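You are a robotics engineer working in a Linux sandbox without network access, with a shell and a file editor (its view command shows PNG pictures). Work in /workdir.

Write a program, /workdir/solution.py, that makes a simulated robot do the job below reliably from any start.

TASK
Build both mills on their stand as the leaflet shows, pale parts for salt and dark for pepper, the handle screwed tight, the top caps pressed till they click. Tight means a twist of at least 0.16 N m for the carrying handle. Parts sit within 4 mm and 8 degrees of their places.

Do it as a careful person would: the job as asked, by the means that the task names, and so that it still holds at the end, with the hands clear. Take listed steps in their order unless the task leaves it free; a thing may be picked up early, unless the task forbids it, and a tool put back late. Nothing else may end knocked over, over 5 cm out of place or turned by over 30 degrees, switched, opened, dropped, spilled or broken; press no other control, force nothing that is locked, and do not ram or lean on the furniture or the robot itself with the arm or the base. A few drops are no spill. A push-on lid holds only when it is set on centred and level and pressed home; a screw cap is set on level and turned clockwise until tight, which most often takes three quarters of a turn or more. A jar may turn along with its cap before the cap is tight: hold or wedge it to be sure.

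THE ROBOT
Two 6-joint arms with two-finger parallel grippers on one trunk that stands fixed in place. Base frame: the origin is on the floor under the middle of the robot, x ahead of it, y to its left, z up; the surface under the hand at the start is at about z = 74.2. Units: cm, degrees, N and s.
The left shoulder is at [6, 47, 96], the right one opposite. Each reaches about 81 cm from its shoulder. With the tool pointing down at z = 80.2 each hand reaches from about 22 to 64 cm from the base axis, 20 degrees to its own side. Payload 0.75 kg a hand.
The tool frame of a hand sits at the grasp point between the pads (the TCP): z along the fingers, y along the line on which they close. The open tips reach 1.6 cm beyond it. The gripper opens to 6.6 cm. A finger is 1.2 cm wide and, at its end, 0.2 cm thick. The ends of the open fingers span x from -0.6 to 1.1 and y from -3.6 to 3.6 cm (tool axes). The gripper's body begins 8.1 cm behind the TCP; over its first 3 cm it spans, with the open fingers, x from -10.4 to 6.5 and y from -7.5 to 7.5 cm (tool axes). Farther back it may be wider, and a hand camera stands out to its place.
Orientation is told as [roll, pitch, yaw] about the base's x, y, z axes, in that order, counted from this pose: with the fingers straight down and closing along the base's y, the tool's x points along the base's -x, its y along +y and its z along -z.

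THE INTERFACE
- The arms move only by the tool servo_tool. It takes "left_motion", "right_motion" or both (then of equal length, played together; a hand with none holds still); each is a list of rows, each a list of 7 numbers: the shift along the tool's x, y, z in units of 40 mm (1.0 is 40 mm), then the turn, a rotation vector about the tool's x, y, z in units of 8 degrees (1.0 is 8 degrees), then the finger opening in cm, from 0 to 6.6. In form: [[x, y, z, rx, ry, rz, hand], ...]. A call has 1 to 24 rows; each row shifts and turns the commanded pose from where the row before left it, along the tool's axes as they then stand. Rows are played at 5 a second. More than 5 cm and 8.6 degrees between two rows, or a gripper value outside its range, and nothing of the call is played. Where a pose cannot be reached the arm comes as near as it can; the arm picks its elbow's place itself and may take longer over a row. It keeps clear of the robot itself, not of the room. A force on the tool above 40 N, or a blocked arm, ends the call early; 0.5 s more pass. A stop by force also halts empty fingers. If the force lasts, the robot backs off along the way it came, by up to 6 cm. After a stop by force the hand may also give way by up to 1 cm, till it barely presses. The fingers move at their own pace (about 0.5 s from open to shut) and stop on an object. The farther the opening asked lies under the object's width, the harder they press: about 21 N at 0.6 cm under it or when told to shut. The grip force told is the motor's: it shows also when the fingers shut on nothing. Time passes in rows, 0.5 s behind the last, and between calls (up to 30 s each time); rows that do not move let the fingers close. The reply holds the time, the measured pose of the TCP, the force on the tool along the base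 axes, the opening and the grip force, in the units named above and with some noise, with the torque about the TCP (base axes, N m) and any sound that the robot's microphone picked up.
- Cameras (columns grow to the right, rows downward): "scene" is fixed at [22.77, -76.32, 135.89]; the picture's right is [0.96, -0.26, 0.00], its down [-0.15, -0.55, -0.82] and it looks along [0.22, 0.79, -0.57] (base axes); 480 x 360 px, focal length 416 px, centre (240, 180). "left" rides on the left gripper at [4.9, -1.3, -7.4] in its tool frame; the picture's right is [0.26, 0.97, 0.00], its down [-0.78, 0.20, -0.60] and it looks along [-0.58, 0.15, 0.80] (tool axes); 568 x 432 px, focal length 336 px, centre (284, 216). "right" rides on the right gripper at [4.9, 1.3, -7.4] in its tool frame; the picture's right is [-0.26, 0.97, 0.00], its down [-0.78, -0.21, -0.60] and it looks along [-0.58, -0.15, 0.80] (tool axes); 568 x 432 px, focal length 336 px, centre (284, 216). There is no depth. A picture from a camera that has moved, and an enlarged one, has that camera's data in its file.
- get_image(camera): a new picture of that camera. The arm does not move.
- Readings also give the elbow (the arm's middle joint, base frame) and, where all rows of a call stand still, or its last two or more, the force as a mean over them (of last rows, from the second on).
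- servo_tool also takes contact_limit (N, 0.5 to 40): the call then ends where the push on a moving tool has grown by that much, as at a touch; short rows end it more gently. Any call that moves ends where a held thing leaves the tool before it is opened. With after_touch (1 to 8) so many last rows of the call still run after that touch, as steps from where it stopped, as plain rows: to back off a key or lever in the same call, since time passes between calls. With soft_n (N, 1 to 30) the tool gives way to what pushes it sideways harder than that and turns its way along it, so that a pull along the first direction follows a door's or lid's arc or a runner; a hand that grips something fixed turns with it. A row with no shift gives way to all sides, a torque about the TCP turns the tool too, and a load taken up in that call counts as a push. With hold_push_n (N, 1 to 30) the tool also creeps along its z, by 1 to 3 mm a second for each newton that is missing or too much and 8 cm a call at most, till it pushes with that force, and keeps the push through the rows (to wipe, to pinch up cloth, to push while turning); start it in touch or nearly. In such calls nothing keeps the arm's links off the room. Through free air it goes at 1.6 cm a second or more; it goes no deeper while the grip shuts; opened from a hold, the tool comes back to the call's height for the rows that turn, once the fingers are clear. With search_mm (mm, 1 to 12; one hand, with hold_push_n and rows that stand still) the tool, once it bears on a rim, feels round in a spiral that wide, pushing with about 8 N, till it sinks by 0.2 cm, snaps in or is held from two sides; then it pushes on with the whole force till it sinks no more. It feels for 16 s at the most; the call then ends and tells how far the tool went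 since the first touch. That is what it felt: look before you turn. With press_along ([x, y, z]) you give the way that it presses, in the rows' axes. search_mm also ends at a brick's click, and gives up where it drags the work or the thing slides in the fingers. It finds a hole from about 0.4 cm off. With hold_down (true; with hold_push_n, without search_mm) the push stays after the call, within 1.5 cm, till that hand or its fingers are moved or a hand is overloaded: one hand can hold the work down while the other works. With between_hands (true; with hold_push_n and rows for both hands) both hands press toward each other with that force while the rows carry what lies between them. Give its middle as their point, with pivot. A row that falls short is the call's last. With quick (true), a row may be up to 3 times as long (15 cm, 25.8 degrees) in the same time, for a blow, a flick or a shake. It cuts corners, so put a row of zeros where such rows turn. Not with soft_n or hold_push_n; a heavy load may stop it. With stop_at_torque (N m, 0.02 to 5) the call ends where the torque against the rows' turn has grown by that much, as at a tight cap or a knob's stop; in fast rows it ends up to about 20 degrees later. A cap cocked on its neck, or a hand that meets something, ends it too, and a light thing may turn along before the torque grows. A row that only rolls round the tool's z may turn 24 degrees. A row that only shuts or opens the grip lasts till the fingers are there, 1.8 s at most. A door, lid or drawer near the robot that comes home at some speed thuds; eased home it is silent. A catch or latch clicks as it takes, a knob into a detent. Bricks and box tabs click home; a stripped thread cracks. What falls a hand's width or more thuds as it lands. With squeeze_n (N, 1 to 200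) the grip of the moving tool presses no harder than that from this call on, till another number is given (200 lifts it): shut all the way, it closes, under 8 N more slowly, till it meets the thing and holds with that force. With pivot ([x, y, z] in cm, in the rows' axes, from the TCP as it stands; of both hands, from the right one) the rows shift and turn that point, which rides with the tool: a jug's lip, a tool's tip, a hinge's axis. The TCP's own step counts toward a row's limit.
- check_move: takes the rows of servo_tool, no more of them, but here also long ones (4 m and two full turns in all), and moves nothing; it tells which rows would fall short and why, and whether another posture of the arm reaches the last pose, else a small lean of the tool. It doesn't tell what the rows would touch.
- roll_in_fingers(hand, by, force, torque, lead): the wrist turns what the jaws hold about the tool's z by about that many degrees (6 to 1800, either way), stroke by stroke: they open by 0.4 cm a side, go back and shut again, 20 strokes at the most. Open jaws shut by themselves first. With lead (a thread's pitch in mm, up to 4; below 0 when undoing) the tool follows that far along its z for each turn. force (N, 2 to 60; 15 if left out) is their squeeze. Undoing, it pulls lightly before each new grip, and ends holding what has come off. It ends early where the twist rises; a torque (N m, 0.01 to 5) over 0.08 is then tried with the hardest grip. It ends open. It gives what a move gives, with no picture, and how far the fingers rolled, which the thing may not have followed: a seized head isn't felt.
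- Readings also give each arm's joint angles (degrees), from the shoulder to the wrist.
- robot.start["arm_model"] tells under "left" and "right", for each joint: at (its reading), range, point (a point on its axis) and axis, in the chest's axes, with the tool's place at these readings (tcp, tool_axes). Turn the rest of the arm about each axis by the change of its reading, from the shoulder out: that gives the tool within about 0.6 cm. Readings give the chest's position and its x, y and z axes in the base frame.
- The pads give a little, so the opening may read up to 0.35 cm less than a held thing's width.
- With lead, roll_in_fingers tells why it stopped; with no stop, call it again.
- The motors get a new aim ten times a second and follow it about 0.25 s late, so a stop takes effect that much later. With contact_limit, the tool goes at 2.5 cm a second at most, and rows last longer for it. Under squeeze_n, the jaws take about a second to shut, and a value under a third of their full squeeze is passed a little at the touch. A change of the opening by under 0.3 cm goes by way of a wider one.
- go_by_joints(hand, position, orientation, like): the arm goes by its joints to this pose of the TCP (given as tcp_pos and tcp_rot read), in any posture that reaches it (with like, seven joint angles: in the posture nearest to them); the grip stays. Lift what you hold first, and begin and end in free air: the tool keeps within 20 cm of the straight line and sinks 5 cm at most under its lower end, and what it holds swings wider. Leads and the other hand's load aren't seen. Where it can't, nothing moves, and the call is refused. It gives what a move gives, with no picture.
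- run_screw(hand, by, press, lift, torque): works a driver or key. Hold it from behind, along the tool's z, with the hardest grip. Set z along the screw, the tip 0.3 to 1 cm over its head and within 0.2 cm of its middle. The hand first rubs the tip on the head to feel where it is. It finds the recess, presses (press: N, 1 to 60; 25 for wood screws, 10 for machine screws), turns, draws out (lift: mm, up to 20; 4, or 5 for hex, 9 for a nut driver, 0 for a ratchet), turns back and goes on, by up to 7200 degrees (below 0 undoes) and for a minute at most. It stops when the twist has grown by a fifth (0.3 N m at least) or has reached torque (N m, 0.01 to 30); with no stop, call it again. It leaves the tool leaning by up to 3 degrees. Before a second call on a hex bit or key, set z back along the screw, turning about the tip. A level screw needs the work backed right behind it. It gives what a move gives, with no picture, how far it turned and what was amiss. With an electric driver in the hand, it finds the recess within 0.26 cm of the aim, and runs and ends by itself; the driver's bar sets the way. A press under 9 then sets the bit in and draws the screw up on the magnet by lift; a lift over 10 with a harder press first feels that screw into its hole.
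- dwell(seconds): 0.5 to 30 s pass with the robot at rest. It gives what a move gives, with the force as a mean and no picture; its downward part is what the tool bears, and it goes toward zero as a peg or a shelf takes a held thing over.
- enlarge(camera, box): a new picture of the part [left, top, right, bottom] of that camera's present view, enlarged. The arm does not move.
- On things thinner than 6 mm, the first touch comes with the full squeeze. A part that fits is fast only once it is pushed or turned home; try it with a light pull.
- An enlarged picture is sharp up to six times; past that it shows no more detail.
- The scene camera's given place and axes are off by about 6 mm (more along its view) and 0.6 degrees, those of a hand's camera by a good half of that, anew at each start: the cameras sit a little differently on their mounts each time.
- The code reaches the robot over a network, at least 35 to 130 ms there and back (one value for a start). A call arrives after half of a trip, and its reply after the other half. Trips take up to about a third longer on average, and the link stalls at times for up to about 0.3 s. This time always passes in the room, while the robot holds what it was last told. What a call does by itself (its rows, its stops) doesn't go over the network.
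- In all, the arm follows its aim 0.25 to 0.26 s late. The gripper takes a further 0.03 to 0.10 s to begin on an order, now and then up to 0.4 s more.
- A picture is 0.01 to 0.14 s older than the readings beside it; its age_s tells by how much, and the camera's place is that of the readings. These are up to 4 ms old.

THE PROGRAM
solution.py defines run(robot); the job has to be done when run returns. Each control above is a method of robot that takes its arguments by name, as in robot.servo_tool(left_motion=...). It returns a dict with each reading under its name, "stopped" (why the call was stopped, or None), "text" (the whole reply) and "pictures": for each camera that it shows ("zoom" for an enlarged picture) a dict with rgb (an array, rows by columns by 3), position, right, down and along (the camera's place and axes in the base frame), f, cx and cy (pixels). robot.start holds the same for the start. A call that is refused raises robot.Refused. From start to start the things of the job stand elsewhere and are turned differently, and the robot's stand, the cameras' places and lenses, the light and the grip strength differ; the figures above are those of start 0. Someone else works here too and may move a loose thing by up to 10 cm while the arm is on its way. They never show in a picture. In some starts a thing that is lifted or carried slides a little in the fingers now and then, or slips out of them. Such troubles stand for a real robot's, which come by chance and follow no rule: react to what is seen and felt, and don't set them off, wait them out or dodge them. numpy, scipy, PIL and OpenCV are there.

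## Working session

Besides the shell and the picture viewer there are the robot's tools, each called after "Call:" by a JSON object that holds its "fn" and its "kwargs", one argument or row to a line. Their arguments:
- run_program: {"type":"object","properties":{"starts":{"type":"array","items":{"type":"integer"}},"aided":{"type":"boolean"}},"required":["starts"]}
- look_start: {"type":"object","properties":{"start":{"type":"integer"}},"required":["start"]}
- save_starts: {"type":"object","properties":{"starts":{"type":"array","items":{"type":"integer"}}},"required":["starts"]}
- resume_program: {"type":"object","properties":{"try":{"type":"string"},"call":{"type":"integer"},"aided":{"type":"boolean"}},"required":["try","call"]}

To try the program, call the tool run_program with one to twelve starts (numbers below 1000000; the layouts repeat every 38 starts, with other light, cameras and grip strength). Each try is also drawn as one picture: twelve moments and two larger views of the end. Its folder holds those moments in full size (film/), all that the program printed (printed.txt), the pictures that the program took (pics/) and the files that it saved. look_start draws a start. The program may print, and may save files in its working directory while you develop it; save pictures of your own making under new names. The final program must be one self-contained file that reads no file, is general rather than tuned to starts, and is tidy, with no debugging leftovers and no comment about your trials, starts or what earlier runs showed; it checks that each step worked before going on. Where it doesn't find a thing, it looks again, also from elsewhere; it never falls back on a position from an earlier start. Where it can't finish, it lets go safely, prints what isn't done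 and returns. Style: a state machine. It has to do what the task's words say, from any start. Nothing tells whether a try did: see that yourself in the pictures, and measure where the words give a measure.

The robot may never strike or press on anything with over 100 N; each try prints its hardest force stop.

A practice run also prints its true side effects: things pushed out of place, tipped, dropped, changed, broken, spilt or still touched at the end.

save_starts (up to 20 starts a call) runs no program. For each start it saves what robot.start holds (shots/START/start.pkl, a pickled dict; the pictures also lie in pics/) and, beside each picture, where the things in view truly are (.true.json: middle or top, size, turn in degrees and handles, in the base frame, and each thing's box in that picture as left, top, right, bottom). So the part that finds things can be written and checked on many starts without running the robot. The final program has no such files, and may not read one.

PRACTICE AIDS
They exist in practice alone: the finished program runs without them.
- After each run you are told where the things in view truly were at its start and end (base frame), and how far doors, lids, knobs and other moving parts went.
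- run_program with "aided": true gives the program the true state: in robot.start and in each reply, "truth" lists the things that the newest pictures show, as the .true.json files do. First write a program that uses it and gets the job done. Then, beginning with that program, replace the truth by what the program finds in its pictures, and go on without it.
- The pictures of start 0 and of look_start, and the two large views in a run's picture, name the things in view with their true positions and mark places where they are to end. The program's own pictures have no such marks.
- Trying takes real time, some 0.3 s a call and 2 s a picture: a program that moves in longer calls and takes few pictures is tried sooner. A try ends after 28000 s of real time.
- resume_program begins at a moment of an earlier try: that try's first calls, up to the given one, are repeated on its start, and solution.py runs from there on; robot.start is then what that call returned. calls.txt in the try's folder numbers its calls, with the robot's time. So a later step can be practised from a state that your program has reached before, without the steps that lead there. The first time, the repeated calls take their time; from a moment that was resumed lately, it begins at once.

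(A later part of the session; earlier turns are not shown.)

Call:
{"fn": "run_program", "kwargs": {
  "starts": [22,23,24,25,26,27,31,32,35,46],
  "aided": true
}}

```text
start 22: the program ran to its end; ended at 1673 s after 1303 calls; force stops 0; side effects: none; picture: runs/033_start22/film.png
truly, at the start (base frame, cm): mill stand middle [51.3, 10.3, 76.1], turned -89.0 degrees; mill foot middle [34.3, 24.0, 75.0], turned -59.0 degrees; salt spindle middle [60.4, 21.3, 81.5], turned -89.0 degrees; mill spring middle [40.1, 14.1, 75.1], turned -20.0 degrees; grinding ring middle [32.5, 32.5, 75.5], turned 121.0 degrees; mill barrel middle [59.5, 32.1, 77.6], turned -135.0 degrees; guide collar middle [42.5, 27.5, 75.0], turned -84.0 degrees; salt head middle [49.9, 26.0, 75.7], turned -180.0 degrees; mill foot middle [41.1, 7.4, 75.0], turned 120.0 degrees; pepper spindle middle [60.5, 15.3, 81.5], turned -89.0 degrees; mill spring middle [32.9, 16.0, 75.1], turned -120.0 degrees; grinding ring middle [34.1, -1.7, 75.6], turned -91.0 degrees; mill barrel middle [61.6, -6.9, 77.6], turned -106.0 degrees; guide collar middle [43.3, -7.5, 75.0], turned -100.0 degrees; pepper head middle [52.7, -9.6, 75.7], turned -97.0 degrees; carrying handle middle [62.6, 0.9, 82.4], turned -23.0 degrees
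truly, at the end (base frame, cm): mill stand middle [51.3, 10.1, 76.1], turned -89.0 degrees; mill foot middle [51.9, 17.4, 76.7], turned -92.0 degrees; grinding ring middle [51.9, 17.4, 77.6], turned 128.0 degrees; mill barrel middle [51.9, 17.4, 81.1], turned -150.0 degrees; guide collar middle [51.9, 17.4, 84.8], turned -105.0 degrees; salt head middle [51.9, 17.4, 87.2], turned 161.0 degrees; mill foot middle [52.3, 2.9, 76.7], turned 89.0 degrees; pepper spindle middle [52.3, 2.9, 83.1], turned -1.0 degrees; mill spring middle [52.5, 3.0, 79.5], turned -132.0 degrees; grinding ring middle [52.3, 2.9, 77.6], turned -111.0 degrees; mill barrel middle [52.4, 3.0, 81.1], turned -85.0 degrees; guide collar middle [52.4, 3.0, 84.8], turned -70.0 degrees; pepper head middle [52.4, 3.0, 87.2], turned -100.0 degrees; carrying handle middle [52.1, 10.2, 84.8], turned -49.0 degrees; top cap middle [52.4, 3.0, 89.8], turned -115.0 degrees; top cap middle [51.9, 17.5, 89.8], turned -177.0 degrees

start 23: the program ran to its end; ended at 1327 s after 914 calls; force stops 0; side effects: none; picture: runs/033_start23/film.png
truly, at the start (base frame, cm): mill stand middle [51.3, 9.1, 76.1], turned -91.0 degrees; mill foot middle [61.3, 21.8, 75.0], turned -7.0 degrees; salt spindle middle [63.4, 14.3, 81.5], turned -94.0 degrees; mill spring middle [50.8, 24.3, 75.1], turned 78.0 degrees; grinding ring middle [35.2, 33.2, 75.5], turned -91.0 degrees; mill barrel middle [61.4, 31.4, 77.6], turned 6.0 degrees; guide collar middle [40.9, 25.6, 75.0], turned -85.0 degrees; salt head middle [53.4, 33.9, 75.7], turned -77.0 degrees; mill foot middle [31.3, 19.9, 75.0], turned -12.0 degrees; pepper spindle middle [63.0, 8.4, 81.5], turned -94.0 degrees; mill spring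 middle [41.9, 8.5, 75.1], turned -93.0 degrees; grinding ring middle [31.5, -3.5, 75.6], turned -90.0 degrees; mill barrel middle [60.2, -8.7, 77.6], turned 136.0 degrees; guide collar middle [32.5, 4.3, 75.0], turned -90.0 degrees; pepper head middle [42.0, -9.3, 75.7], turned -118.0 degrees; carrying handle middle [62.6, 2.4, 83.0], turned -94.0 degrees
truly, at the end (base frame, cm): mill stand middle [51.4, 8.9, 76.1], turned -94.0 degrees; mill foot middle [52.7, 16.1, 76.7], turned -35.0 degrees; salt spindle middle [52.8, 16.1, 83.1], turned -73.0 degrees; mill spring middle [52.6, 16.0, 79.5], turned 22.0 degrees; grinding ring middle [52.7, 16.1, 77.6], turned 179.0 degrees; mill barrel middle [52.7, 16.2, 81.1], turned -17.0 degrees; guide collar middle [52.8, 16.1, 84.8], turned -107.0 degrees; salt head middle [52.9, 16.1, 87.2], turned -104.0 degrees; mill foot middle [51.8, 1.6, 76.7], turned -63.0 degrees; pepper spindle middle [51.9, 1.7, 83.1], turned -27.0 degrees; mill spring middle [52.0, 1.7, 79.5], turned -113.0 degrees; grinding ring middle [51.8, 1.7, 77.6], turned -145.0 degrees; mill barrel middle [51.9, 1.7, 81.1], turned 158.0 degrees; guide collar middle [52.0, 1.7, 84.8], turned -125.0 degrees; pepper head middle [52.0, 1.7, 87.2], turned -67.0 degrees; carrying handle middle [52.2, 8.9, 84.8], turned -98.0 degrees

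start 24: the program ran to its end; ended at 1238 s after 873 calls; force stops 0; side effects: none; picture: runs/033_start24/film.png
truly, at the start (base frame, cm): mill stand middle [48.1, -5.6, 76.1], turned -94.0 degrees; mill foot middle [37.3, -1.4, 75.0], turned -169.0 degrees; salt spindle middle [62.6, 3.6, 81.5], turned -84.0 degrees; mill spring middle [29.5, -18.9, 75.1], turned -15.0 degrees; grinding ring middle [33.2, 8.9, 75.6], turned -170.0 degrees; mill barrel middle [60.4, 11.3, 77.6], turned -87.0 degrees; guide collar middle [40.8, 17.9, 74.9], turned -19.0 degrees; salt head middle [48.4, 14.3, 75.7], turned -90.0 degrees; mill foot middle [35.5, -10.9, 75.0], turned -61.0 degrees; pepper spindle middle [63.3, -2.4, 81.5], turned -84.0 degrees; mill spring middle [37.1, -22.0, 75.1], turned 28.0 degrees; grinding ring middle [31.6, -24.3, 75.6], turned -106.0 degrees; mill barrel middle [60.5, -18.9, 77.6], turned -68.0 degrees; guide collar middle [43.4, -23.3, 75.0], turned -95.0 degrees; pepper head middle [52.9, -23.0, 75.7], turned -90.0 degrees; carrying handle middle [56.8, -6.4, 82.4], turned -89.0 degrees
truly, at the end (base frame, cm): mill stand middle [48.3, -5.5, 76.1], turned -92.0 degrees; mill foot middle [49.5, 1.7, 76.7], turned -158.0 degrees; salt spindle middle [49.5, 1.7, 83.0], turned -104.0 degrees; mill spring middle [49.6, 1.7, 79.4], turned 4.0 degrees; grinding ring middle [49.5, 1.7, 77.6], turned -141.0 degrees; mill barrel middle [49.6, 1.7, 81.1], turned -89.0 degrees; guide collar middle [49.5, 1.7, 84.8], turned -65.0 degrees; salt head middle [49.5, 1.6, 87.2], turned -99.0 degrees; mill foot middle [48.7, -12.9, 76.7], turned -116.0 degrees; pepper spindle middle [48.8, -12.8, 83.1], turned -87.0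 degrees; mill spring middle [48.8, -12.7, 79.5], turned 77.0 degrees; grinding ring middle [48.7, -12.8, 77.6], turned -27.0 degrees; mill barrel middle [48.7, -12.7, 81.1], turned -47.0 degrees; guide collar middle [48.8, -12.7, 84.8], turned -99.0 degrees; pepper head middle [48.9, -12.7, 87.2], turned -119.0 degrees; carrying handle middle [49.1, -5.6, 84.8], turned -81.0 degrees

start 25: the program ran to its end; ended at 1218 s after 871 calls; force stops 0; side effects: none; picture: runs/033_start25/film.png
truly, at the start (base frame, cm): mill stand middle [49.2, -5.5, 76.1], turned -90.0 degrees; mill foot middle [32.8, 0.2, 75.0], turned -14.0 degrees; salt spindle middle [61.7, -0.4, 81.5], turned -88.0 degrees; mill spring middle [33.2, 7.9, 75.1], turned 137.0 degrees; grinding ring middle [41.9, 11.9, 75.6], turned -4.0 degrees; mill barrel middle [60.0, 12.3, 77.6], turned 36.0 degrees; guide collar middle [48.5, 20.8, 74.8], turned 88.0 degrees; salt head middle [51.9, 13.3, 75.7], turned -90.0 degrees; mill foot middle [38.7, -14.1, 75.0], turned -124.0 degrees; pepper spindle middle [61.8, -6.4, 81.5], turned -88.0 degrees; mill spring middle [32.7, -17.7, 75.1], turned 10.0 degrees; grinding ring middle [32.7, -24.9, 75.6], turned 77.0 degrees; mill barrel middle [59.3, -22.4, 77.6], turned -69.0 degrees; guide collar middle [42.9, -22.8, 75.0], turned -6.0 degrees; pepper head middle [50.5, -21.2, 75.7], turned -92.0 degrees; carrying handle middle [57.4, -11.1, 82.4], turned 48.0 degrees
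truly, at the end (base frame, cm): mill stand middle [49.2, -5.5, 76.1], turned -90.0 degrees; mill foot middle [50.1, 1.8, 76.7], turned 39.0 degrees; salt spindle middle [50.2, 1.7, 83.1], turned -73.0 degrees; mill spring middle [50.3, 1.7, 79.5], turned 176.0 degrees; grinding ring middle [50.1, 1.7, 77.6], turned 12.0 degrees; mill barrel middle [50.2, 1.6, 81.1], turned 12.0 degrees; guide collar middle [50.3, 1.7, 84.8], turned 43.0 degrees; salt head middle [50.3, 1.7, 87.2], turned -99.0 degrees; mill foot middle [50.1, -12.7, 76.7], turned -170.0 degrees; pepper spindle middle [50.1, -12.7, 83.0], turned -95.0 degrees; mill spring middle [50.2, -12.6, 79.4], turned -9.0 degrees; grinding ring middle [50.2, -12.7, 77.6], turned -153.0 degrees; mill barrel middle [50.2, -12.7, 81.1], turned -56.0 degrees; guide collar middle [50.2, -12.6, 84.8], turned 10.0 degrees; pepper head middle [50.1, -12.6, 87.2], turned -104.0 degrees; carrying handle middle [50.0, -5.5, 84.8], turned 56.0 degrees

start 26: the program ran to its end; ended at 1261 s after 891 calls; force stops 0; side effects: none; picture: runs/033_start26/film.png
truly, at the start (base frame, cm): mill stand middle [49.2, -5.5, 76.1], turned -90.0 degrees; mill foot middle [38.5, 1.6, 75.0], turned -157.0 degrees; salt spindle middle [60.9, 0.8, 81.5], turned -86.0 degrees; mill spring middle [33.6, -23.4, 75.1], turned 26.0 degrees; grinding ring middle [32.7, 17.5, 75.5], turned 38.0 degrees; mill barrel middle [59.9, 14.2, 77.6], turned -81.0 degrees; guide collar middle [42.4, 11.5, 75.0], turned 5.0 degrees; salt head middle [51.0, 13.3, 75.7], turned 52.0 degrees; mill foot middle [30.4, -1.7, 75.0], turned -82.0 degrees; pepper spindle middle [61.3, -5.2, 81.5], turned -86.0 degrees; mill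 spring middle [34.9, -27.0, 75.1], turned 148.0 degrees; grinding ring middle [39.1, -15.1, 75.6], turned -66.0 degrees; mill barrel middle [61.0, -23.0, 77.6], turned -170.0 degrees; guide collar middle [31.2, -12.6, 75.0], turned -89.0 degrees; pepper head middle [40.7, -23.3, 75.7], turned -98.0 degrees; carrying handle middle [61.7, -11.2, 83.0], turned -86.0 degrees
truly, at the end (base frame, cm): mill stand middle [49.2, -5.5, 76.1], turned -90.0 degrees; mill foot middle [50.1, 2.0, 76.7], turned -138.0 degrees; salt spindle middle [50.2, 1.9, 83.1], turned -89.0 degrees; mill spring middle [50.2, 2.1, 79.5], turned -99.0 degrees; grinding ring middle [50.1, 1.9, 77.6], turned -52.0 degrees; mill barrel middle [50.2, 1.8, 81.1], turned -105.0 degrees; guide collar middle [50.2, 1.8, 84.8], turned 4.0 degrees; salt head middle [50.3, 1.9, 87.2], turned 43.0 degrees; mill foot middle [50.1, -12.7, 76.7], turned -145.0 degrees; pepper spindle middle [50.2, -12.7, 83.1], turned -97.0 degrees; mill spring middle [50.3, -12.6, 79.5], turned -120.0 degrees; grinding ring middle [50.2, -12.7, 77.6], turned -12.0 degrees; mill barrel middle [50.2, -12.6, 81.1], turned -115.0 degrees; guide collar middle [50.3, -12.7, 84.8], turned -95.0 degrees; pepper head middle [50.3, -12.6, 87.2], turned -95.0 degrees; carrying handle middle [50.0, -5.5, 84.8], turned -74.0 degrees

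start 27: the program ran to its end; ended at 1601 s after 971 calls; force stops 0; side effects: none; picture: runs/033_start27/film.png
truly, at the start (base frame, cm): mill stand middle [48.3, 0.0, 76.1], turned -89.0 degrees; mill foot middle [40.3, 21.6, 75.0], turned -78.0 degrees; salt spindle middle [61.5, 5.5, 81.5], turned -90.0 degrees; mill spring middle [32.3, 24.1, 75.0], turned 76.0 degrees; grinding ring middle [30.9, 16.3, 75.6], turned -7.0 degrees; mill barrel middle [60.7, 14.8, 77.6], turned -77.0 degrees; guide collar middle [52.6, 22.4, 74.9], turned 10.0 degrees; salt head middle [36.9, 8.3, 75.7], turned 75.0 degrees; mill foot middle [33.2, -0.6, 75.0], turned -9.0 degrees; pepper spindle middle [61.5, -0.5, 81.5], turned -90.0 degrees; mill spring middle [32.8, -6.5, 75.1], turned 10.0 degrees; grinding ring middle [35.6, -20.5, 75.6], turned -98.0 degrees; mill barrel middle [60.4, -16.2, 77.6], turned 50.0 degrees; guide collar middle [43.0, -18.4, 75.0], turned -73.0 degrees; pepper head middle [51.3, -18.6, 75.7], turned -81.0 degrees; carrying handle middle [56.7, -8.1, 82.4], turned 7.0 degrees
truly, at the end (base frame, cm): mill stand middle [48.4, 0.0, 76.1], turned -88.0 degrees; mill foot middle [49.1, 7.5, 76.7], turned -94.0 degrees; salt spindle middle [49.1, 7.5, 83.0], turned -96.0 degrees; grinding ring middle [30.9, 16.3, 75.6], turned -7.0 degrees; mill barrel middle [60.7, 14.8, 77.6], turned -77.0 degrees; guide collar middle [52.6, 22.4, 74.9], turned 10.0 degrees; salt head middle [36.9, 8.3, 75.7], turned 75.0 degrees; mill foot middle [49.3, -7.5, 76.7], turned -17.0 degrees; pepper spindle middle [49.3, -7.0, 78.0], turned -28.0 degrees; grinding ring middle [35.6, -20.5, 75.6], turned -98.0 degrees; mill barrel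 middle [60.4, -16.2, 77.6], turned 50.0 degrees; guide collar middle [43.0, -18.4, 75.0], turned -73.0 degrees; pepper head middle [51.3, -18.6, 75.7], turned -81.0 degrees; carrying handle middle [49.2, 0.0, 84.8], turned 21.0 degrees; top cap middle [40.2, 1.5, 75.0], turned 17.0 degrees; top cap middle [35.3, -14.7, 75.0], turned 63.0 degrees

start 31: the program ran to its end; ended at 1215 s after 876 calls; force stops 0; side effects: none; picture: runs/033_start31/film.png
truly, at the start (base frame, cm): mill stand middle [49.2, -10.5, 76.1], turned -90.0 degrees; mill foot middle [37.8, -1.1, 75.0], turned -23.0 degrees; salt spindle middle [61.5, -4.5, 81.5], turned -90.0 degrees; mill spring middle [29.0, -4.6, 75.1], turned 7.0 degrees; grinding ring middle [32.6, 6.8, 75.6], turned -82.0 degrees; mill barrel middle [63.1, 3.9, 77.6], turned 7.0 degrees; guide collar middle [42.0, 9.3, 75.0], turned -162.0 degrees; salt head middle [57.4, 13.7, 75.7], turned -13.0 degrees; mill foot middle [39.9, -20.7, 75.0], turned 2.0 degrees; pepper spindle middle [61.5, -10.5, 81.5], turned -90.0 degrees; mill spring middle [41.4, -11.6, 75.1], turned -93.0 degrees; grinding ring middle [33.2, -18.0, 75.6], turned -86.0 degrees; mill barrel middle [61.1, -23.7, 77.6], turned -12.0 degrees; guide collar middle [37.2, -30.2, 75.0], turned -78.0 degrees; pepper head middle [49.4, -30.1, 75.7], turned -84.0 degrees; carrying handle middle [55.6, 4.7, 82.4], turned 37.0 degrees
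truly, at the end (base frame, cm): mill stand middle [49.3, -10.5, 76.1], turned -90.0 degrees; mill foot middle [50.1, -3.3, 76.7], turned 6.0 degrees; salt spindle middle [50.2, -3.3, 83.1], turned -53.0 degrees; mill spring middle [50.3, -3.3, 79.5], turned 59.0 degrees; grinding ring middle [50.2, -3.3, 77.6], turned -15.0 degrees; mill barrel middle [50.3, -3.4, 81.1], turned 7.0 degrees; guide collar middle [50.3, -3.4, 84.8], turned 166.0 degrees; salt head middle [50.3, -3.4, 87.2], turned -68.0 degrees; mill foot middle [50.2, -17.9, 76.7], turned -34.0 degrees; pepper spindle middle [50.2, -17.8, 83.1], turned -108.0 degrees; mill spring middle [50.2, -17.7, 79.5], turned -38.0 degrees; grinding ring middle [50.2, -17.9, 77.6], turned -107.0 degrees; mill barrel middle [50.3, -17.9, 81.1], turned -2.0 degrees; guide collar middle [50.3, -17.8, 84.8], turned -43.0 degrees; pepper head middle [50.3, -17.8, 87.2], turned -72.0 degrees; carrying handle middle [50.0, -10.5, 84.8], turned 30.0 degrees

start 32: the program ran to its end; ended at 1308 s after 911 calls; force stops 0; side effects: none; picture: runs/033_start32/film.png
truly, at the start (base frame, cm): mill stand middle [49.2, -5.5, 76.1], turned -90.0 degrees; mill foot middle [31.3, 1.6, 75.0], turned 4.0 degrees; salt spindle middle [61.6, 1.2, 81.5], turned -84.0 degrees; mill spring middle [62.3, 19.6, 75.0], turned -158.0 degrees; grinding ring middle [36.7, 10.5, 75.6], turned -93.0 degrees; mill barrel middle [59.3, 10.5, 77.6], turned -85.0 degrees; guide collar middle [40.0, -4.5, 75.0], turned 4.0 degrees; salt head middle [45.9, 12.2, 75.7], turned -73.0 degrees; mill foot middle [32.1, -8.5, 75.0], turned -113.0 degrees; pepper spindle middle [62.2, -4.8, 81.5], turned -84.0 degrees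; mill spring middle [64.5, -35.1, 75.1], turned -10.0 degrees; grinding ring middle [34.2, -17.5, 75.6], turned 47.0 degrees; mill barrel middle [60.0, -23.0, 77.6], turned -90.0 degrees; guide collar middle [42.4, -24.1, 75.0], turned -80.0 degrees; pepper head middle [51.0, -24.4, 75.7], turned -172.0 degrees; carrying handle middle [61.3, -16.7, 82.4], turned 119.0 degrees
truly, at the end (base frame, cm): mill stand middle [49.6, -5.6, 76.1], turned -90.0 degrees; mill foot middle [50.5, 1.7, 76.7], turned 9.0 degrees; salt spindle middle [50.5, 1.6, 83.0], turned -78.0 degrees; mill spring middle [50.7, 1.5, 79.4], turned 172.0 degrees; grinding ring middle [50.5, 1.6, 77.6], turned -148.0 degrees; mill barrel middle [50.6, 1.6, 81.1], turned -96.0 degrees; guide collar middle [50.6, 1.6, 84.8], turned 6.0 degrees; salt head middle [50.6, 1.6, 87.2], turned -78.0 degrees; mill foot middle [50.5, -12.9, 76.7], turned -170.0 degrees; pepper spindle middle [50.6, -12.8, 83.1], turned -87.0 degrees; mill spring middle [50.6, -12.7, 79.5], turned 28.0 degrees; grinding ring middle [50.6, -12.8, 77.6], turned 29.0 degrees; mill barrel middle [50.5, -12.7, 81.1], turned -76.0 degrees; guide collar middle [50.6, -12.7, 84.8], turned -77.0 degrees; pepper head middle [50.7, -12.7, 87.2], turned -161.0 degrees; carrying handle middle [50.4, -5.6, 84.8], turned 134.0 degrees

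start 35: the program ran to its end; ended at 2141 s after 1416 calls; force stops 1, the hardest at 42 N; side effects: none; picture: runs/033_start35/film.png
truly, at the start (base frame, cm): mill stand middle [49.2, -5.5, 76.1], turned -90.0 degrees; mill foot middle [39.0, 4.1, 75.0], turned -69.0 degrees; salt spindle middle [61.3, 3.0, 81.5], turned -86.0 degrees; mill spring middle [28.9, 20.6, 75.0], turned -28.0 degrees; grinding ring middle [34.9, 12.3, 75.6], turned -96.0 degrees; mill barrel middle [49.5, 21.1, 77.5], turned 74.0 degrees; guide collar middle [42.1, 12.9, 75.0], turned -93.0 degrees; salt head middle [54.9, 11.7, 75.7], turned -83.0 degrees; mill foot middle [37.0, -4.5, 75.0], turned 8.0 degrees; pepper spindle middle [61.7, -3.0, 81.5], turned -86.0 degrees; mill spring middle [29.7, -15.9, 75.1], turned -19.0 degrees; grinding ring middle [34.0, -24.0, 75.6], turned -90.0 degrees; mill barrel middle [60.1, -23.0, 77.6], turned 4.0 degrees; guide collar middle [41.5, -24.1, 75.0], turned -43.0 degrees; pepper head middle [49.8, -25.4, 75.7], turned -94.0 degrees; carrying handle middle [62.9, -16.5, 82.4], turned 174.0 degrees
truly, at the end (base frame, cm): mill stand middle [49.3, -5.5, 76.1], turned -90.0 degrees; mill foot middle [50.2, 2.0, 76.7], turned -63.0 degrees; salt spindle middle [50.2, 1.9, 83.0], turned -89.0 degrees; mill spring middle [50.4, 2.0, 79.4], turned -123.0 degrees; grinding ring middle [50.2, 1.9, 77.6], turned 7.0 degrees; mill barrel middle [50.1, 1.9, 81.1], turned 29.0 degrees; guide collar middle [50.2, 1.8, 84.8], turned -116.0 degrees; salt head middle [50.2, 1.8, 87.2], turned -82.0 degrees; mill foot middle [50.1, -12.9, 76.7], turned 0.0 degrees; pepper spindle middle [29.9, -18.0, 80.9], turned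 -80.0 degrees; grinding ring middle [50.0, -12.9, 77.6], turned -8.0 degrees; mill barrel middle [49.9, -13.0, 81.1], turned 59.0 degrees; guide collar middle [29.9, -18.1, 79.1], turned 59.0 degrees; pepper head middle [29.9, -18.0, 81.5], turned 14.0 degrees; carrying handle middle [50.1, -5.5, 84.8], turned -172.0 degrees; top cap middle [50.2, 1.9, 89.8], turned -14.0 degrees

start 46: the program ran to its end; ended at 1144 s after 696 calls; force stops 0; side effects: none; picture: runs/033_start46/film.png
truly, at the start (base frame, cm): mill stand middle [50.2, -9.6, 76.1], turned -88.0 degrees; mill foot middle [37.6, -5.2, 75.0], turned -112.0 degrees; salt spindle middle [60.9, -3.9, 81.5], turned -95.0 degrees; mill spring middle [34.9, 1.2, 75.1], turned -155.0 degrees; grinding ring middle [34.4, 9.8, 75.6], turned -107.0 degrees; mill barrel middle [58.4, 12.2, 77.6], turned 2.0 degrees; guide collar middle [42.4, 11.1, 75.0], turned 11.0 degrees; salt head middle [50.9, 6.4, 75.7], turned 175.0 degrees; mill foot middle [35.0, -15.5, 75.0], turned -90.0 degrees; pepper spindle middle [60.3, -9.9, 81.5], turned -95.0 degrees; mill spring middle [29.6, -14.1, 75.1], turned 154.0 degrees; grinding ring middle [33.9, -28.0, 75.6], turned -88.0 degrees; mill barrel middle [61.7, -30.6, 77.6], turned -93.0 degrees; guide collar middle [42.3, -30.3, 75.0], turned -99.0 degrees; pepper head middle [53.4, -28.5, 75.7], turned -76.0 degrees; carrying handle middle [59.1, -20.6, 82.4], turned 50.0 degrees
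truly, at the end (base frame, cm): mill stand middle [50.3, -9.5, 76.1], turned -88.0 degrees; mill foot middle [50.8, -2.2, 76.7], turned -90.0 degrees; salt spindle middle [50.8, -2.3, 83.0], turned -67.0 degrees; mill spring middle [34.9, 1.2, 75.1], turned -155.0 degrees; grinding ring middle [34.4, 9.8, 75.6], turned -107.0 degrees; mill barrel middle [58.4, 12.2, 77.6], turned 2.0 degrees; guide collar middle [42.4, 11.1, 75.0], turned 11.0 degrees; salt head middle [50.9, 6.4, 75.7], turned 175.0 degrees; mill foot middle [51.4, -16.8, 76.7], turned -74.0 degrees; pepper spindle middle [60.5, -9.9, 81.5], turned -97.0 degrees; mill spring middle [29.6, -14.1, 75.1], turned 154.0 degrees; grinding ring middle [33.9, -28.0, 75.6], turned -88.0 degrees; mill barrel middle [61.7, -30.6, 77.6], turned -93.0 degrees; guide collar middle [42.3, -30.3, 75.0], turned -99.0 degrees; pepper head middle [53.4, -28.5, 75.7], turned -76.0 degrees; carrying handle middle [51.1, -9.5, 84.8], turned 64.0 degrees
```

```bash
cd /workdir; for s in 22 23 24 25 26 27 31 32 35 46; do echo "== $s"; grep "PRINT\|!!\|END" runs/033_start$s/out.txt | cut -c1-200; done
```

```text
== 22
PRINT Trouble in 'approach': the head is not seen where it should be
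   !! 1163 servo_tool stopped in row 10 (right hand): the held thing left the tool; the commanded pose is now the measured one thud
PRINT Trouble in 'carry': stopped in row 10 (right hand): the held thing left the tool; the commanded pose is now the measured one
   !! 1257 servo_tool None snap
   !! 1295 servo_tool None snap
PRINT Both mills are built, the handle is tight and the caps have clicked.
END 1303 0 06:24:42
== 23
PRINT Trouble in 'approach': the barrel is not seen where it should be
   !! 871 servo_tool None snap
   !! 904 servo_tool None snap
PRINT Both mills are built, the handle is tight and the caps have clicked.
END 914 0 06:17:54
== 24
   !! 835 servo_tool None snap
   !! 865 servo_tool None snap
PRINT Both mills are built, the handle is tight and the caps have clicked.
END 873 0 06:13:46
== 25
   !! 832 servo_tool None snap
   !! 859 servo_tool None snap
PRINT Both mills are built, the handle is tight and the caps have clicked.
END 871 0 06:13:56
== 26
   !! 852 servo_tool None snap
   !! 883 servo_tool None snap
PRINT Both mills are built, the handle is tight and the caps have clicked.
END 891 0 06:15:27
== 27
PRINT Trouble in 'inspect': the spindle is not seen where it should be
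PRINT Trouble in 'choose': no spindle is found
PRINT Trouble in 'choose': no spindle is found
PRINT Trouble in 'choose': no spindle is found
PRINT Trouble in 'choose': no spindle is found
PRINT Trouble in 'choose': no spindle is found
PRINT Trouble in 'choose': no spindle is found
PRINT Not done: pepper spindle, salt spring, pepper spring, salt ring, pepper ring, salt barrel, pepper barrel, salt collar, pepper collar, salt head, pepper head, salt cap, pepper cap
END 971 13 06:19:43
== 31
   !! 831 servo_tool None snap
   !! 867 servo_tool None snap
PRINT Both mills are built, the handle is tight and the caps have clicked.
END 876 0 06:13:45
== 32
PRINT Trouble in 'approach': the foot is not seen where it should be
   !! 873 servo_tool None snap
   !! 902 servo_tool None snap
PRINT Both mills are built, the handle is tight and the caps have clicked.
END 911 0 06:16:11
== 35
PRINT Trouble in 'approach': the ring is not seen where it should be
   !! 853 servo_tool None snap
PRINT Trouble in 'press': the cap does not click
PRINT Trouble in 'press': the right arm falls short of its aim
PRINT Trouble in 'align': the cap is not seen clearly
   !! 1149 servo_tool stopped in row 13 (right hand): the force on the tool passed its limit at 42 N (the readings are from after the stop); the commanded pose is now the measured one pop
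PRINT Trouble in 'carry': stopped in row 13 (right hand): the force on the tool passed its limit at 42 N (the readings are from after the stop); the commanded pose is now the measured one
PRINT Trouble in 'choose': no cap is found
PRINT Trouble in 'choose': no cap is found
PRINT Not done: pepper cap
END 1416 1 06:41:44
== 46
PRINT Trouble in 'grasp': the fingers shut to 0.1 cm on the spindle
PRINT Trouble in 'grasp': the fingers shut to 0.1 cm on the spindle
PRINT Trouble in 'choose': no hand can take the spindle
PRINT Trouble in 'choose': no hand can take the spindle
PRINT Trouble in 'choose': no hand can take the spindle
PRINT Not done: pepper spindle, salt spring, pepper spring, salt ring, pepper ring, salt barrel, pepper barrel, salt collar, pepper collar, salt head, pepper head, salt cap, pepper cap
END 696 13 06:13:03
```

```bash
cd /workdir; cat exp/debug.py; cat src/h_kit.py
```

```text
import glob, pickle, builtins, os, time, traceback, sys
np.set_printoptions(precision=2,suppress=True,linewidth=200)
_out=open('out.txt','w')
def log(*a): builtins.print(*a,file=_out,flush=True)
def print(*a): log('PRINT',*a)
class Spy:
    def __init__(s,robot): s.__dict__.update(robot=robot,start=robot.start,Refused=robot.Refused,n=0,last=None,truth=robot.start.get('truth'),known={})
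    def __getattr__(s,name):
        def call(**k):
            r=getattr(s.robot,name)(**k); s.n+=1; s.last=r
            if r.get('truth'): s.truth=r['truth']
            if r.get('stopped') or r.get('heard'): log('   !!',s.n,name,r.get('stopped'),r.get('heard'))
            return r
        return call
def overlay(pic,things):
    im=pic.rgb.copy(); im[pic.blind>0,2]=np.minimum(im[pic.blind>0,2].astype(int)+35,255)
    for t in things:
        for u in Outline(pic,t,things,7.0).uv: cv2.circle(im,tuple(int(v) for v in np.round(u*8)),7,(255,0,0),-1,cv2.LINE_AA,3)
    return im if pic.camera.parent is None else im[::-1,::-1]
def truth_of(job,thing):
    c=[t for t in job.rig.robot.truth or [] if t['name'].split()[-1]==thing.kind]
    if not c: return ''
    t=min(c,key=lambda t:norm(t['centre']-thing.middle)); return 'true %s tilt %s err %s'%(t['centre'],t['tilt'],thing.middle-t['centre'])
os.makedirs('ov',exist_ok=True); os.makedirs('ck',exist_ok=True)
FITS=[0]; _fit=Belief.fit
def fit(self,*a,**k): FITS[0]+=1; return _fit(self,*a,**k)
Belief.fit=fit
_observe=Job.observe
def observe(self,pictures,subjects):
    part=self.part; n=self.rig.robot.n; b=part.pose; f0=FITS[0]; things=self.kit.things
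    if DUMP: checkpoint(self,'obs',([(p.f,p.centre,p.camera,cv2.imencode('.png',p.blind)[1]) for p in pictures],subjects))
    r=_observe(self,pictures,subjects)
    for i,p in enumerate(pictures): cv2.imwrite('ov/%04d_%d.jpg'%(n,i),overlay(p,things)[:,:,::-1])
    log('   see',n,'x%d'%(FITS[0]-f0),'%.2f'%r,''.join(self.rig.cameras[p.camera][0] for p in pictures),*['%s:%s'%(t.kind,'/'.join('%.2f(%d)'%(o.support(),len(o)) for o in (Outline(p,t,things) for p in pictures))) for t in subjects],'moved',part.pose.p-b.p,'tilt %.1f'%part.tilt,truth_of(self,part))
    return r
Job.observe=observe
_settle=Rig.settle
def settle(self,arm,goal,point=np.zeros(3),**k):
    n=self.robot.n; e0=arm.tool.pose.out(point)-goal.out(point); r=_settle(self,arm,goal,point,**k)
    log('   settle',n,'+%d'%(self.robot.n-n),e0,'->',arm.tool.pose.out(point)-goal.out(point),np.degrees(arm.tool.pose.minus(goal)[3:]),r); return r
Rig.settle=settle
_play=Rig.play
def play(self,arm,postures,*a,**k):
    try: return _play(self,arm,postures,*a,**k)
    except Trouble: log('   TEXT',self.reply['text'].replace('\n',' | ')[:1500]); raise
    finally: log('      play',self.robot.n,arm.side[0],len(postures),'err',arm.joints.pose.p-arm.kinematics.pose(postures[-1]).p,np.degrees(arm.posture-postures[-1]),'F',self.reply[arm.side+'_ft_force'],'M',self.reply[arm.side+'_ft_torque'],'w',arm.width,self.reply[arm.side+'_grasp_force'])
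Rig.play=play
_parts=Survey.find_parts
def find_parts(self,*a):
    n=self.rig.robot.n
    with open('ck/%04d_surveypics.pkl'%n,'wb') as f: Pick(f).dump((self.rig,self.kit,a[:3],[(cv2.imencode('.png',p.rgb)[1],p.f,p.centre,p.camera,{k:v for k,v in p.readings.items() if k!='pictures'},cv2.imencode('.png',p.blind)[1]) for p in self.pictures]))
    _parts(self,*a); things=self.kit.things
    for i,p in enumerate(self.pictures): cv2.imwrite('ov/%04d_s%02d.jpg'%(n,i),overlay(p,things)[:,:,::-1])
    log('   FOUND',n,*['%s(%.1f,%.1f,%.1f%s) %.2f/%.1f'%(t.kind,*t.pose.p[:2],t.pose.p[2]-TABLE,' tilt %.0f'%t.tilt if t.tilt>4 else '',support(self.pictures,[t],things),t.shade) for t in things])
Survey.find_parts=find_parts
_bears=Job.bears_out
def bears_out(self,thing):
    n=self.rig.robot.n; SH.clear(); r=_bears(self,thing); log('   BEARS',n,thing.kind,thing.pose.p,'tilt %.0f'%thing.tilt,np.array(SH),r); return r
SH=[]; _like=Job.likeness
def likeness(self,picture,thing):
    p=picture; checkpoint(self,'like',(cv2.imencode('.png',p.rgb)[1],p.f,p.centre,p.camera,cv2.imencode('.png',p.blind)[1],thing))
    SH.append(_like(self,picture,thing)); return SH[-1]
Job.likeness=likeness
Job.bears_out=bears_out
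DUMP=True
class Pick(pickle.Pickler):
    def persistent_id(s,o):
        if isinstance(o,Spy): return 'robot'
        if isinstance(o,dict) and 'rgb' in o and 'along' in o: return 'lens %s %r %r %r'%(np.shape(o['rgb']),float(o['f']),float(o['cx']),float(o['cy']))
    def reducer_override(s,o):
        if isinstance(o,type) and globals().get(o.__name__) is o and o.__module__!='builtins' and not o.__module__.startswith(('scipy','collections','itertools')): return eval,('__import__("builtins").NS["%s"]'%o.__name__,)
        if isinstance(o,Shape): return eval,('__import__("builtins").NS["SHAPES"]["%s"]'%[k for k,v in SHAPES.items() if v is o][0],)
        return NotImplemented
builtins.NS=globals()
def checkpoint(job,name,extra=None):
    with open('ck/%04d_%s.pkl'%(job.rig.robot.n,name),'wb') as f: Pick(f).dump((job,name,job.rig.robot.n,extra))
def unpickle(path,spy=None):
    def persistent(i):
        if i=='robot': return spy
        shape,rest=i[5:].split(') '); f,cx,cy=map(float,rest.split()); return dict(rgb=np.zeros(eval(shape+')'),np.uint8),f=f,cx=cx,cy=cy,along=0)
    u=pickle.Unpickler(open(path,'rb')); u.persistent_load=persistent; return u.load()
def restore(path,spy):
    job,name,n,extra=unpickle(path,spy); spy.n=n; return job,getattr(job,name)
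def drive(job,state,stop=lambda job,state:False):
    t0=time.time()
    try:
        while state and not stop(job,state):
            log(job.rig.robot.n,state.__name__,job.kit.todo[0][:] if job.kit.todo else '','t=%.0f real=%.0f cpu=%.0f'%(job.rig.reply['t'],time.time()-t0,time.process_time()))
            checkpoint(job,state.__name__); name=state.__name__; state=job.advance(state)
            if name=='choose' and state.__name__=='approach': log('   plan',job.arm.side,job.part.kind,job.part.pose.p,'lean %.0f heading %.0f'%(np.degrees(np.arccos(-job.grip.axis[2])),bearing(job.facing[:,0])),'' if job.goal.step else 'ASIDE %s'%job.goal.point,[(t.kind,s[:]) for t,s in job.errands.items()])
    except Exception: log(traceback.format_exc()); builtins.print(traceback.format_exc()[-300:])
    log('END',job.rig.robot.n,len(job.kit.todo),time.strftime('%H:%M:%S'))
def run(robot):
    log('START',time.strftime('%H:%M:%S'))
    job=Job(Spy(robot)); drive(job,job.survey)


# --------------------------------------------------------------------------------------
# The kit: what goes where, and how it is best taken there
# --------------------------------------------------------------------------------------

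Handling = namedtuple("Handling", "seat contact heights depth gates")
Gate = namedtuple("Gate", "kind height play")
Step = namedtuple("Step", "kind mill")
Goal = namedtuple("Goal", "point rise near step")
Plan = namedtuple("Plan", "cost part goal arm grip facing")

# seat: the part's base above the stand's underside; contact, heights, depth: where the fingers take it;
# gates: the narrow places that its base passes on the way down.
ROD_TIP = SHAPES["spindle"].height
HANDLING = {
    "handle": Handling(STAND_TOP, PAD, (15.0,), 0.0, [Gate("stand", 4.0, 0.1)]),
    "foot": Handling(SEAT_FLOOR, FINGERTIP, (0.9,), 0.1, [Gate("stand", STAND_TOP, 0.1)]),
    "spindle": Handling(2.05, FINGERTIP, (10.0, 7.0), 0.4, [Gate("foot", 1.3, 0.1)]),
    "spring": Handling(4.4, FINGERTIP, (0.4, 0.8), 0.1, [Gate("spindle", ROD_TIP, 0.1)]),
    "ring": Handling(2.05, FINGERTIP, (1.5,), 0.1, [Gate("spindle", ROD_TIP, 0.5), Gate("foot", 1.8, 0.1)]),
    "barrel": Handling(3.45, FINGERTIP, (4.2,), 0.3, [Gate("spindle", ROD_TIP, 0.5), Gate("ring", 2.8, 0.1)]),
    "collar": Handling(9.85, FINGERTIP, (0.65,), 0.1, [Gate("spindle", ROD_TIP, 0.1), Gate("barrel", 7.0, 0.1)]),
    "head": Handling(11.45, FINGERTIP, (0.6,), 0.2, [Gate("spindle", ROD_TIP, 0.1)]),
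    "cap": Handling(14.65, FINGERTIP, (0.4,), 0.1, [Gate("spindle", ROD_TIP, 0.1)]),
}
MILLS = {"salt": -SEAT_X, "pepper": SEAT_X, None: 0.0}
STEPS = [Step("handle", None)] + [Step(kind, mill) for kind in list(HANDLING)[1:] for mill in ("salt", "pepper")]
PALE_OR_DARK = ("spindle", "ring", "head")
EASY = 5.0


def grip_width(kind):
    return SHAPES[kind].width_at(HANDLING[kind].heights[0] + 0.3)


def opening_for(kind):
    return min(grip_width(kind) + 2.2, OPEN)


def grip_for(part, lean, height):
    """How the fingers take a part; if it lies, they reach as far round it as the table lets them."""
    if part.tilt > 45:
        return hold(lean, FINGERNAIL, height, min(part.pose.out(UP * height)[2] - TABLE - 0.3, 1.2))
    return hold(lean, HANDLING[part.kind].contact, height, HANDLING[part.kind].depth)


def lift_for(part):
    return 3.2 + 1.5 * (part.pose.p[2] > TABLE + 0.3)


class Kit:
    """Where the stand, the rack and the parts are, and which steps are left."""

    def __init__(self):
        self.stand, self.racks, self.loose, self.built = Thing("stand", Pose()), [], [], {}
        self.todo, self.surroundings = list(STEPS), Surroundings()

    @property
    def things(self):
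        return [self.stand, *self.racks, *self.built.values(), *self.loose]

    def mill(self, step):
        return [self.stand] + [thing for done, thing in self.built.items() if done.mill == step.mill]

    def seat(self, step):
        return self.stand.pose.out([MILLS[step.mill], SEAT_Y, HANDLING[step.kind].seat])

    def guide(self, step, gate):
        return self.stand if gate.kind == "stand" else self.built[Step(gate.kind, step.mill)]

    def gate_point(self, step, gate):
        axis = [MILLS[step.mill], SEAT_Y] if gate.kind == "stand" else [0, 0]
        return self.guide(step, gate).pose.out([*axis, gate.height])

    def seat_goal(self, step):
        first = self.gate_point(step, HANDLING[step.kind].gates[0])
        return Goal(self.seat(step), first[2] + 1.5 - self.seat(step)[2], self.mill(step), step)

    def is_seated(self, part, step):
        off = part.pose.p - self.seat(step)
        return norm(off[:2]) < 1.0 and -0.45 < off[2] < 0.3 and part.tilt < 6

    def is_threaded(self, part, step):
        """Whether a part is past the first narrow place on the way to its seat."""
        off = part.pose.p - self.gate_point(step, HANDLING[step.kind].gates[0])
        return part.kind == step.kind and norm(off[:2]) < 2.0 and off[2] < -0.28 and part.tilt < 35

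    def part_for(self, step):
        parts = [thing for thing in self.loose if thing.kind == step.kind]
        needed = sum(other.kind == step.kind for other in self.todo) if step.kind in PALE_OR_DARK else 1
        threaded = [part for part in parts if self.is_threaded(part, step)]
        if threaded or len(parts) < needed:
            return threaded[0] if threaded else None
        if step.kind in PALE_OR_DARK:
            return (max if step.mill == "salt" else min)(parts, key=lambda part: part.shade)
        mirror = self.stand.pose.out([-MILLS[step.mill], SEAT_Y, 0])
        return min(parts, key=lambda part: norm((part.pose.p - self.seat(step))[:2]) - norm((part.pose.p - mirror)[:2]))

    def mount(self, part):
        self.loose.remove(part)
        self.built[self.todo.pop(0)] = part

    def without(self, part):
        kit = copy(self)
        kit.loose = [thing for thing in self.loose if thing is not part]
        return kit

    def after_step(self):
        """The kit as it will be after the next step."""
        step = self.todo[0]
        later = self.without(self.part_for(step))
        later.built, later.todo = {**self.built, step: Thing(step.kind, Pose(self.seat(step)))}, self.todo[1:]
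        return later

    def obstacles(self, *ignored):
        return [thing for thing in self.things if thing not in ignored] + [self.surroundings]

    def taking(self, arm, part, grip):
        """The cost of picking a part up with a grip, and its frame turned to suit the arm."""
        def poses(frame):
            return [frame @ grip, backed(frame @ grip, 3), backed(frame @ grip, 6.5), lifted(frame @ grip, lift_for(part) + 0.5)]
        base = Pose(part.pose.p, turn(swing(UP, part.pose.axis) * (part.tilt > 4)))
        near = [part] + (self.mill(self.todo[0]) if self.is_threaded(part, self.todo[0]) else [])
        return best_turn(arm, base, poses, self.obstacles(), near, opening_for(part.kind))

    def placing(self, arm, part, grip, goal):
        """The cost of setting it down at a goal, and its frame there."""
        def poses(frame):
            return [frame @ grip, lifted(frame @ grip, goal.rise / 2), lifted(frame @ grip, goal.rise + 0.5), backed(frame @ grip, 4)]
        if goal.step == STEPS[0]:
            low, high = sweep(arm, goal.point, grip, self.obstacles(part), opening_for(part.kind))
            return (110 - (high - low)) / 15 if high - low > 35 else np.inf, Pose(goal.point, turn_z((low + high) / 2))
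        return best_turn(arm, Pose(goal.point), poses, self.obstacles(part), goal.near, opening_for(part.kind))

    def plan(self, arms, part, goals, enough=0.0):
        """The cheapest way to take a part to one of the goals, or the first that costs less than `enough`."""
        handling, best = HANDLING[part.kind], Plan(np.inf, part, None, None, None, None)
        for lean, height, arm in product(sorted(range(10, 86, 5), key=lambda a: abs(a - 35)), handling.heights, arms):
            grip = grip_for(part, lean, height)
            taking, frame = self.taking(arm, part, grip)
            for goal in goals:
                across = arm.sign * (goal.point[1] - self.stand.pose.p[1]) < -3
                cost = taking + abs(lean - 35) / 100 + 1.5 * across + 0.3 * (height != handling.heights[0])
                cost += self.placing(arm, part, grip, goal)[0] if cost < best.cost else 0
                if cost < best.cost:
                    best = Plan(cost, part, goal, arm, grip, frame.R)
            if best.cost < enough:
                break
        return best

    def plan_step(self, arms, enough=0.0):
        return self.plan(arms, self.part_for(self.todo[0]), [self.seat_goal(self.todo[0])], enough)

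    def free_spots(self, part, count=4):
        """Goals on bare table between the robot and the stand, the roomiest first."""
        middle = self.stand.pose.p
        near = self.surroundings.places[:, 0].min() + 1
        spots = np.array([(x, middle[1] + y, TABLE) for x in np.arange(near, middle[0] - 6) for y in np.arange(-18, 19)])
        room = np.min([thing.distance(spots + UP) for thing in self.obstacles(part)[:-1]], axis=0) - part.shape.radius
        worth, goals = np.minimum(room, 5) + np.minimum(middle[0] - spots[:, 0], 14) / 5, []
        while len(goals) < count and (worth * (room > 1.2)).max() > 0:
            spot = spots[(worth * (room > 1.2)).argmax()]
            goals.append(Goal(spot, 3.0, [], None))
            worth[norm(spots - spot, axis=1) < 6] = 0
        return goals

    def in_the_way(self, arms, part, limit):
        """The parts round a part without which it could be mounted at a cost under the limit."""
        near = [other for other in self.loose if other is not part and norm(other.pose.p - part.pose.p) < 18]
        return [other for other in near if self.without(other).plan(arms, part, [self.seat_goal(self.todo[0])], limit).cost < limit]

    def outlook(self, arms):
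        """The kit as it will be before each step to come, with the cost of that step."""
        kit = self
        while kit.todo:
            part = kit.part_for(kit.todo[0])
            yield kit, kit.plan_step(arms, EASY).cost if part and not kit.is_threaded(part, kit.todo[0]) else 0
            kit = kit.after_step()

    def errands(self, arms):
        """Parts that are best set aside to ease a hard step, each with the step before which to do so."""
        errands, kits = {}, []
        for kit, direct in self.outlook(arms):
            kits.append(kit)
            if direct > EASY:
                part = kit.part_for(kit.todo[0])
                options = [(earlier.plan(arms, thing, earlier.free_spots(thing, 2), 1.0).cost - 0.05 * k + (thing is not part),
                            thing, earlier.todo[0])
                           for thing in [part] + kit.in_the_way(arms, part, EASY) for k, earlier in enumerate(kits)]
                cost, thing, step = min(options, key=lambda option: option[0])
                if cost < min(direct - 2, 3 * EASY):
                    errands.setdefault(thing, step)
        return errands

    def plan_aside(self, arms, part):
        """The way to set a part aside that most eases the steps to come; None if no way does."""
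        def hardship(kit):
            return sum(np.clip(cost - EASY, 0, 5 * EASY) for _, cost in kit.outlook(arms))

        best = (hardship(self) - 0.5, None)
        for k, goal in enumerate(self.free_spots(part, 6)):
            plan, later = self.plan(arms, part, [goal], 1.0), self.without(part)
            later.loose.append(Thing(part.kind, Pose(goal.point), shade=part.shade))
            effort = max(plan.cost - EASY, 0) + 0.1 * (min(plan.cost, EASY) + k)
            if effort < best[0]:
                best = min(best, (effort + hardship(later), plan), key=lambda pair: pair[0])
        return best[1]
```

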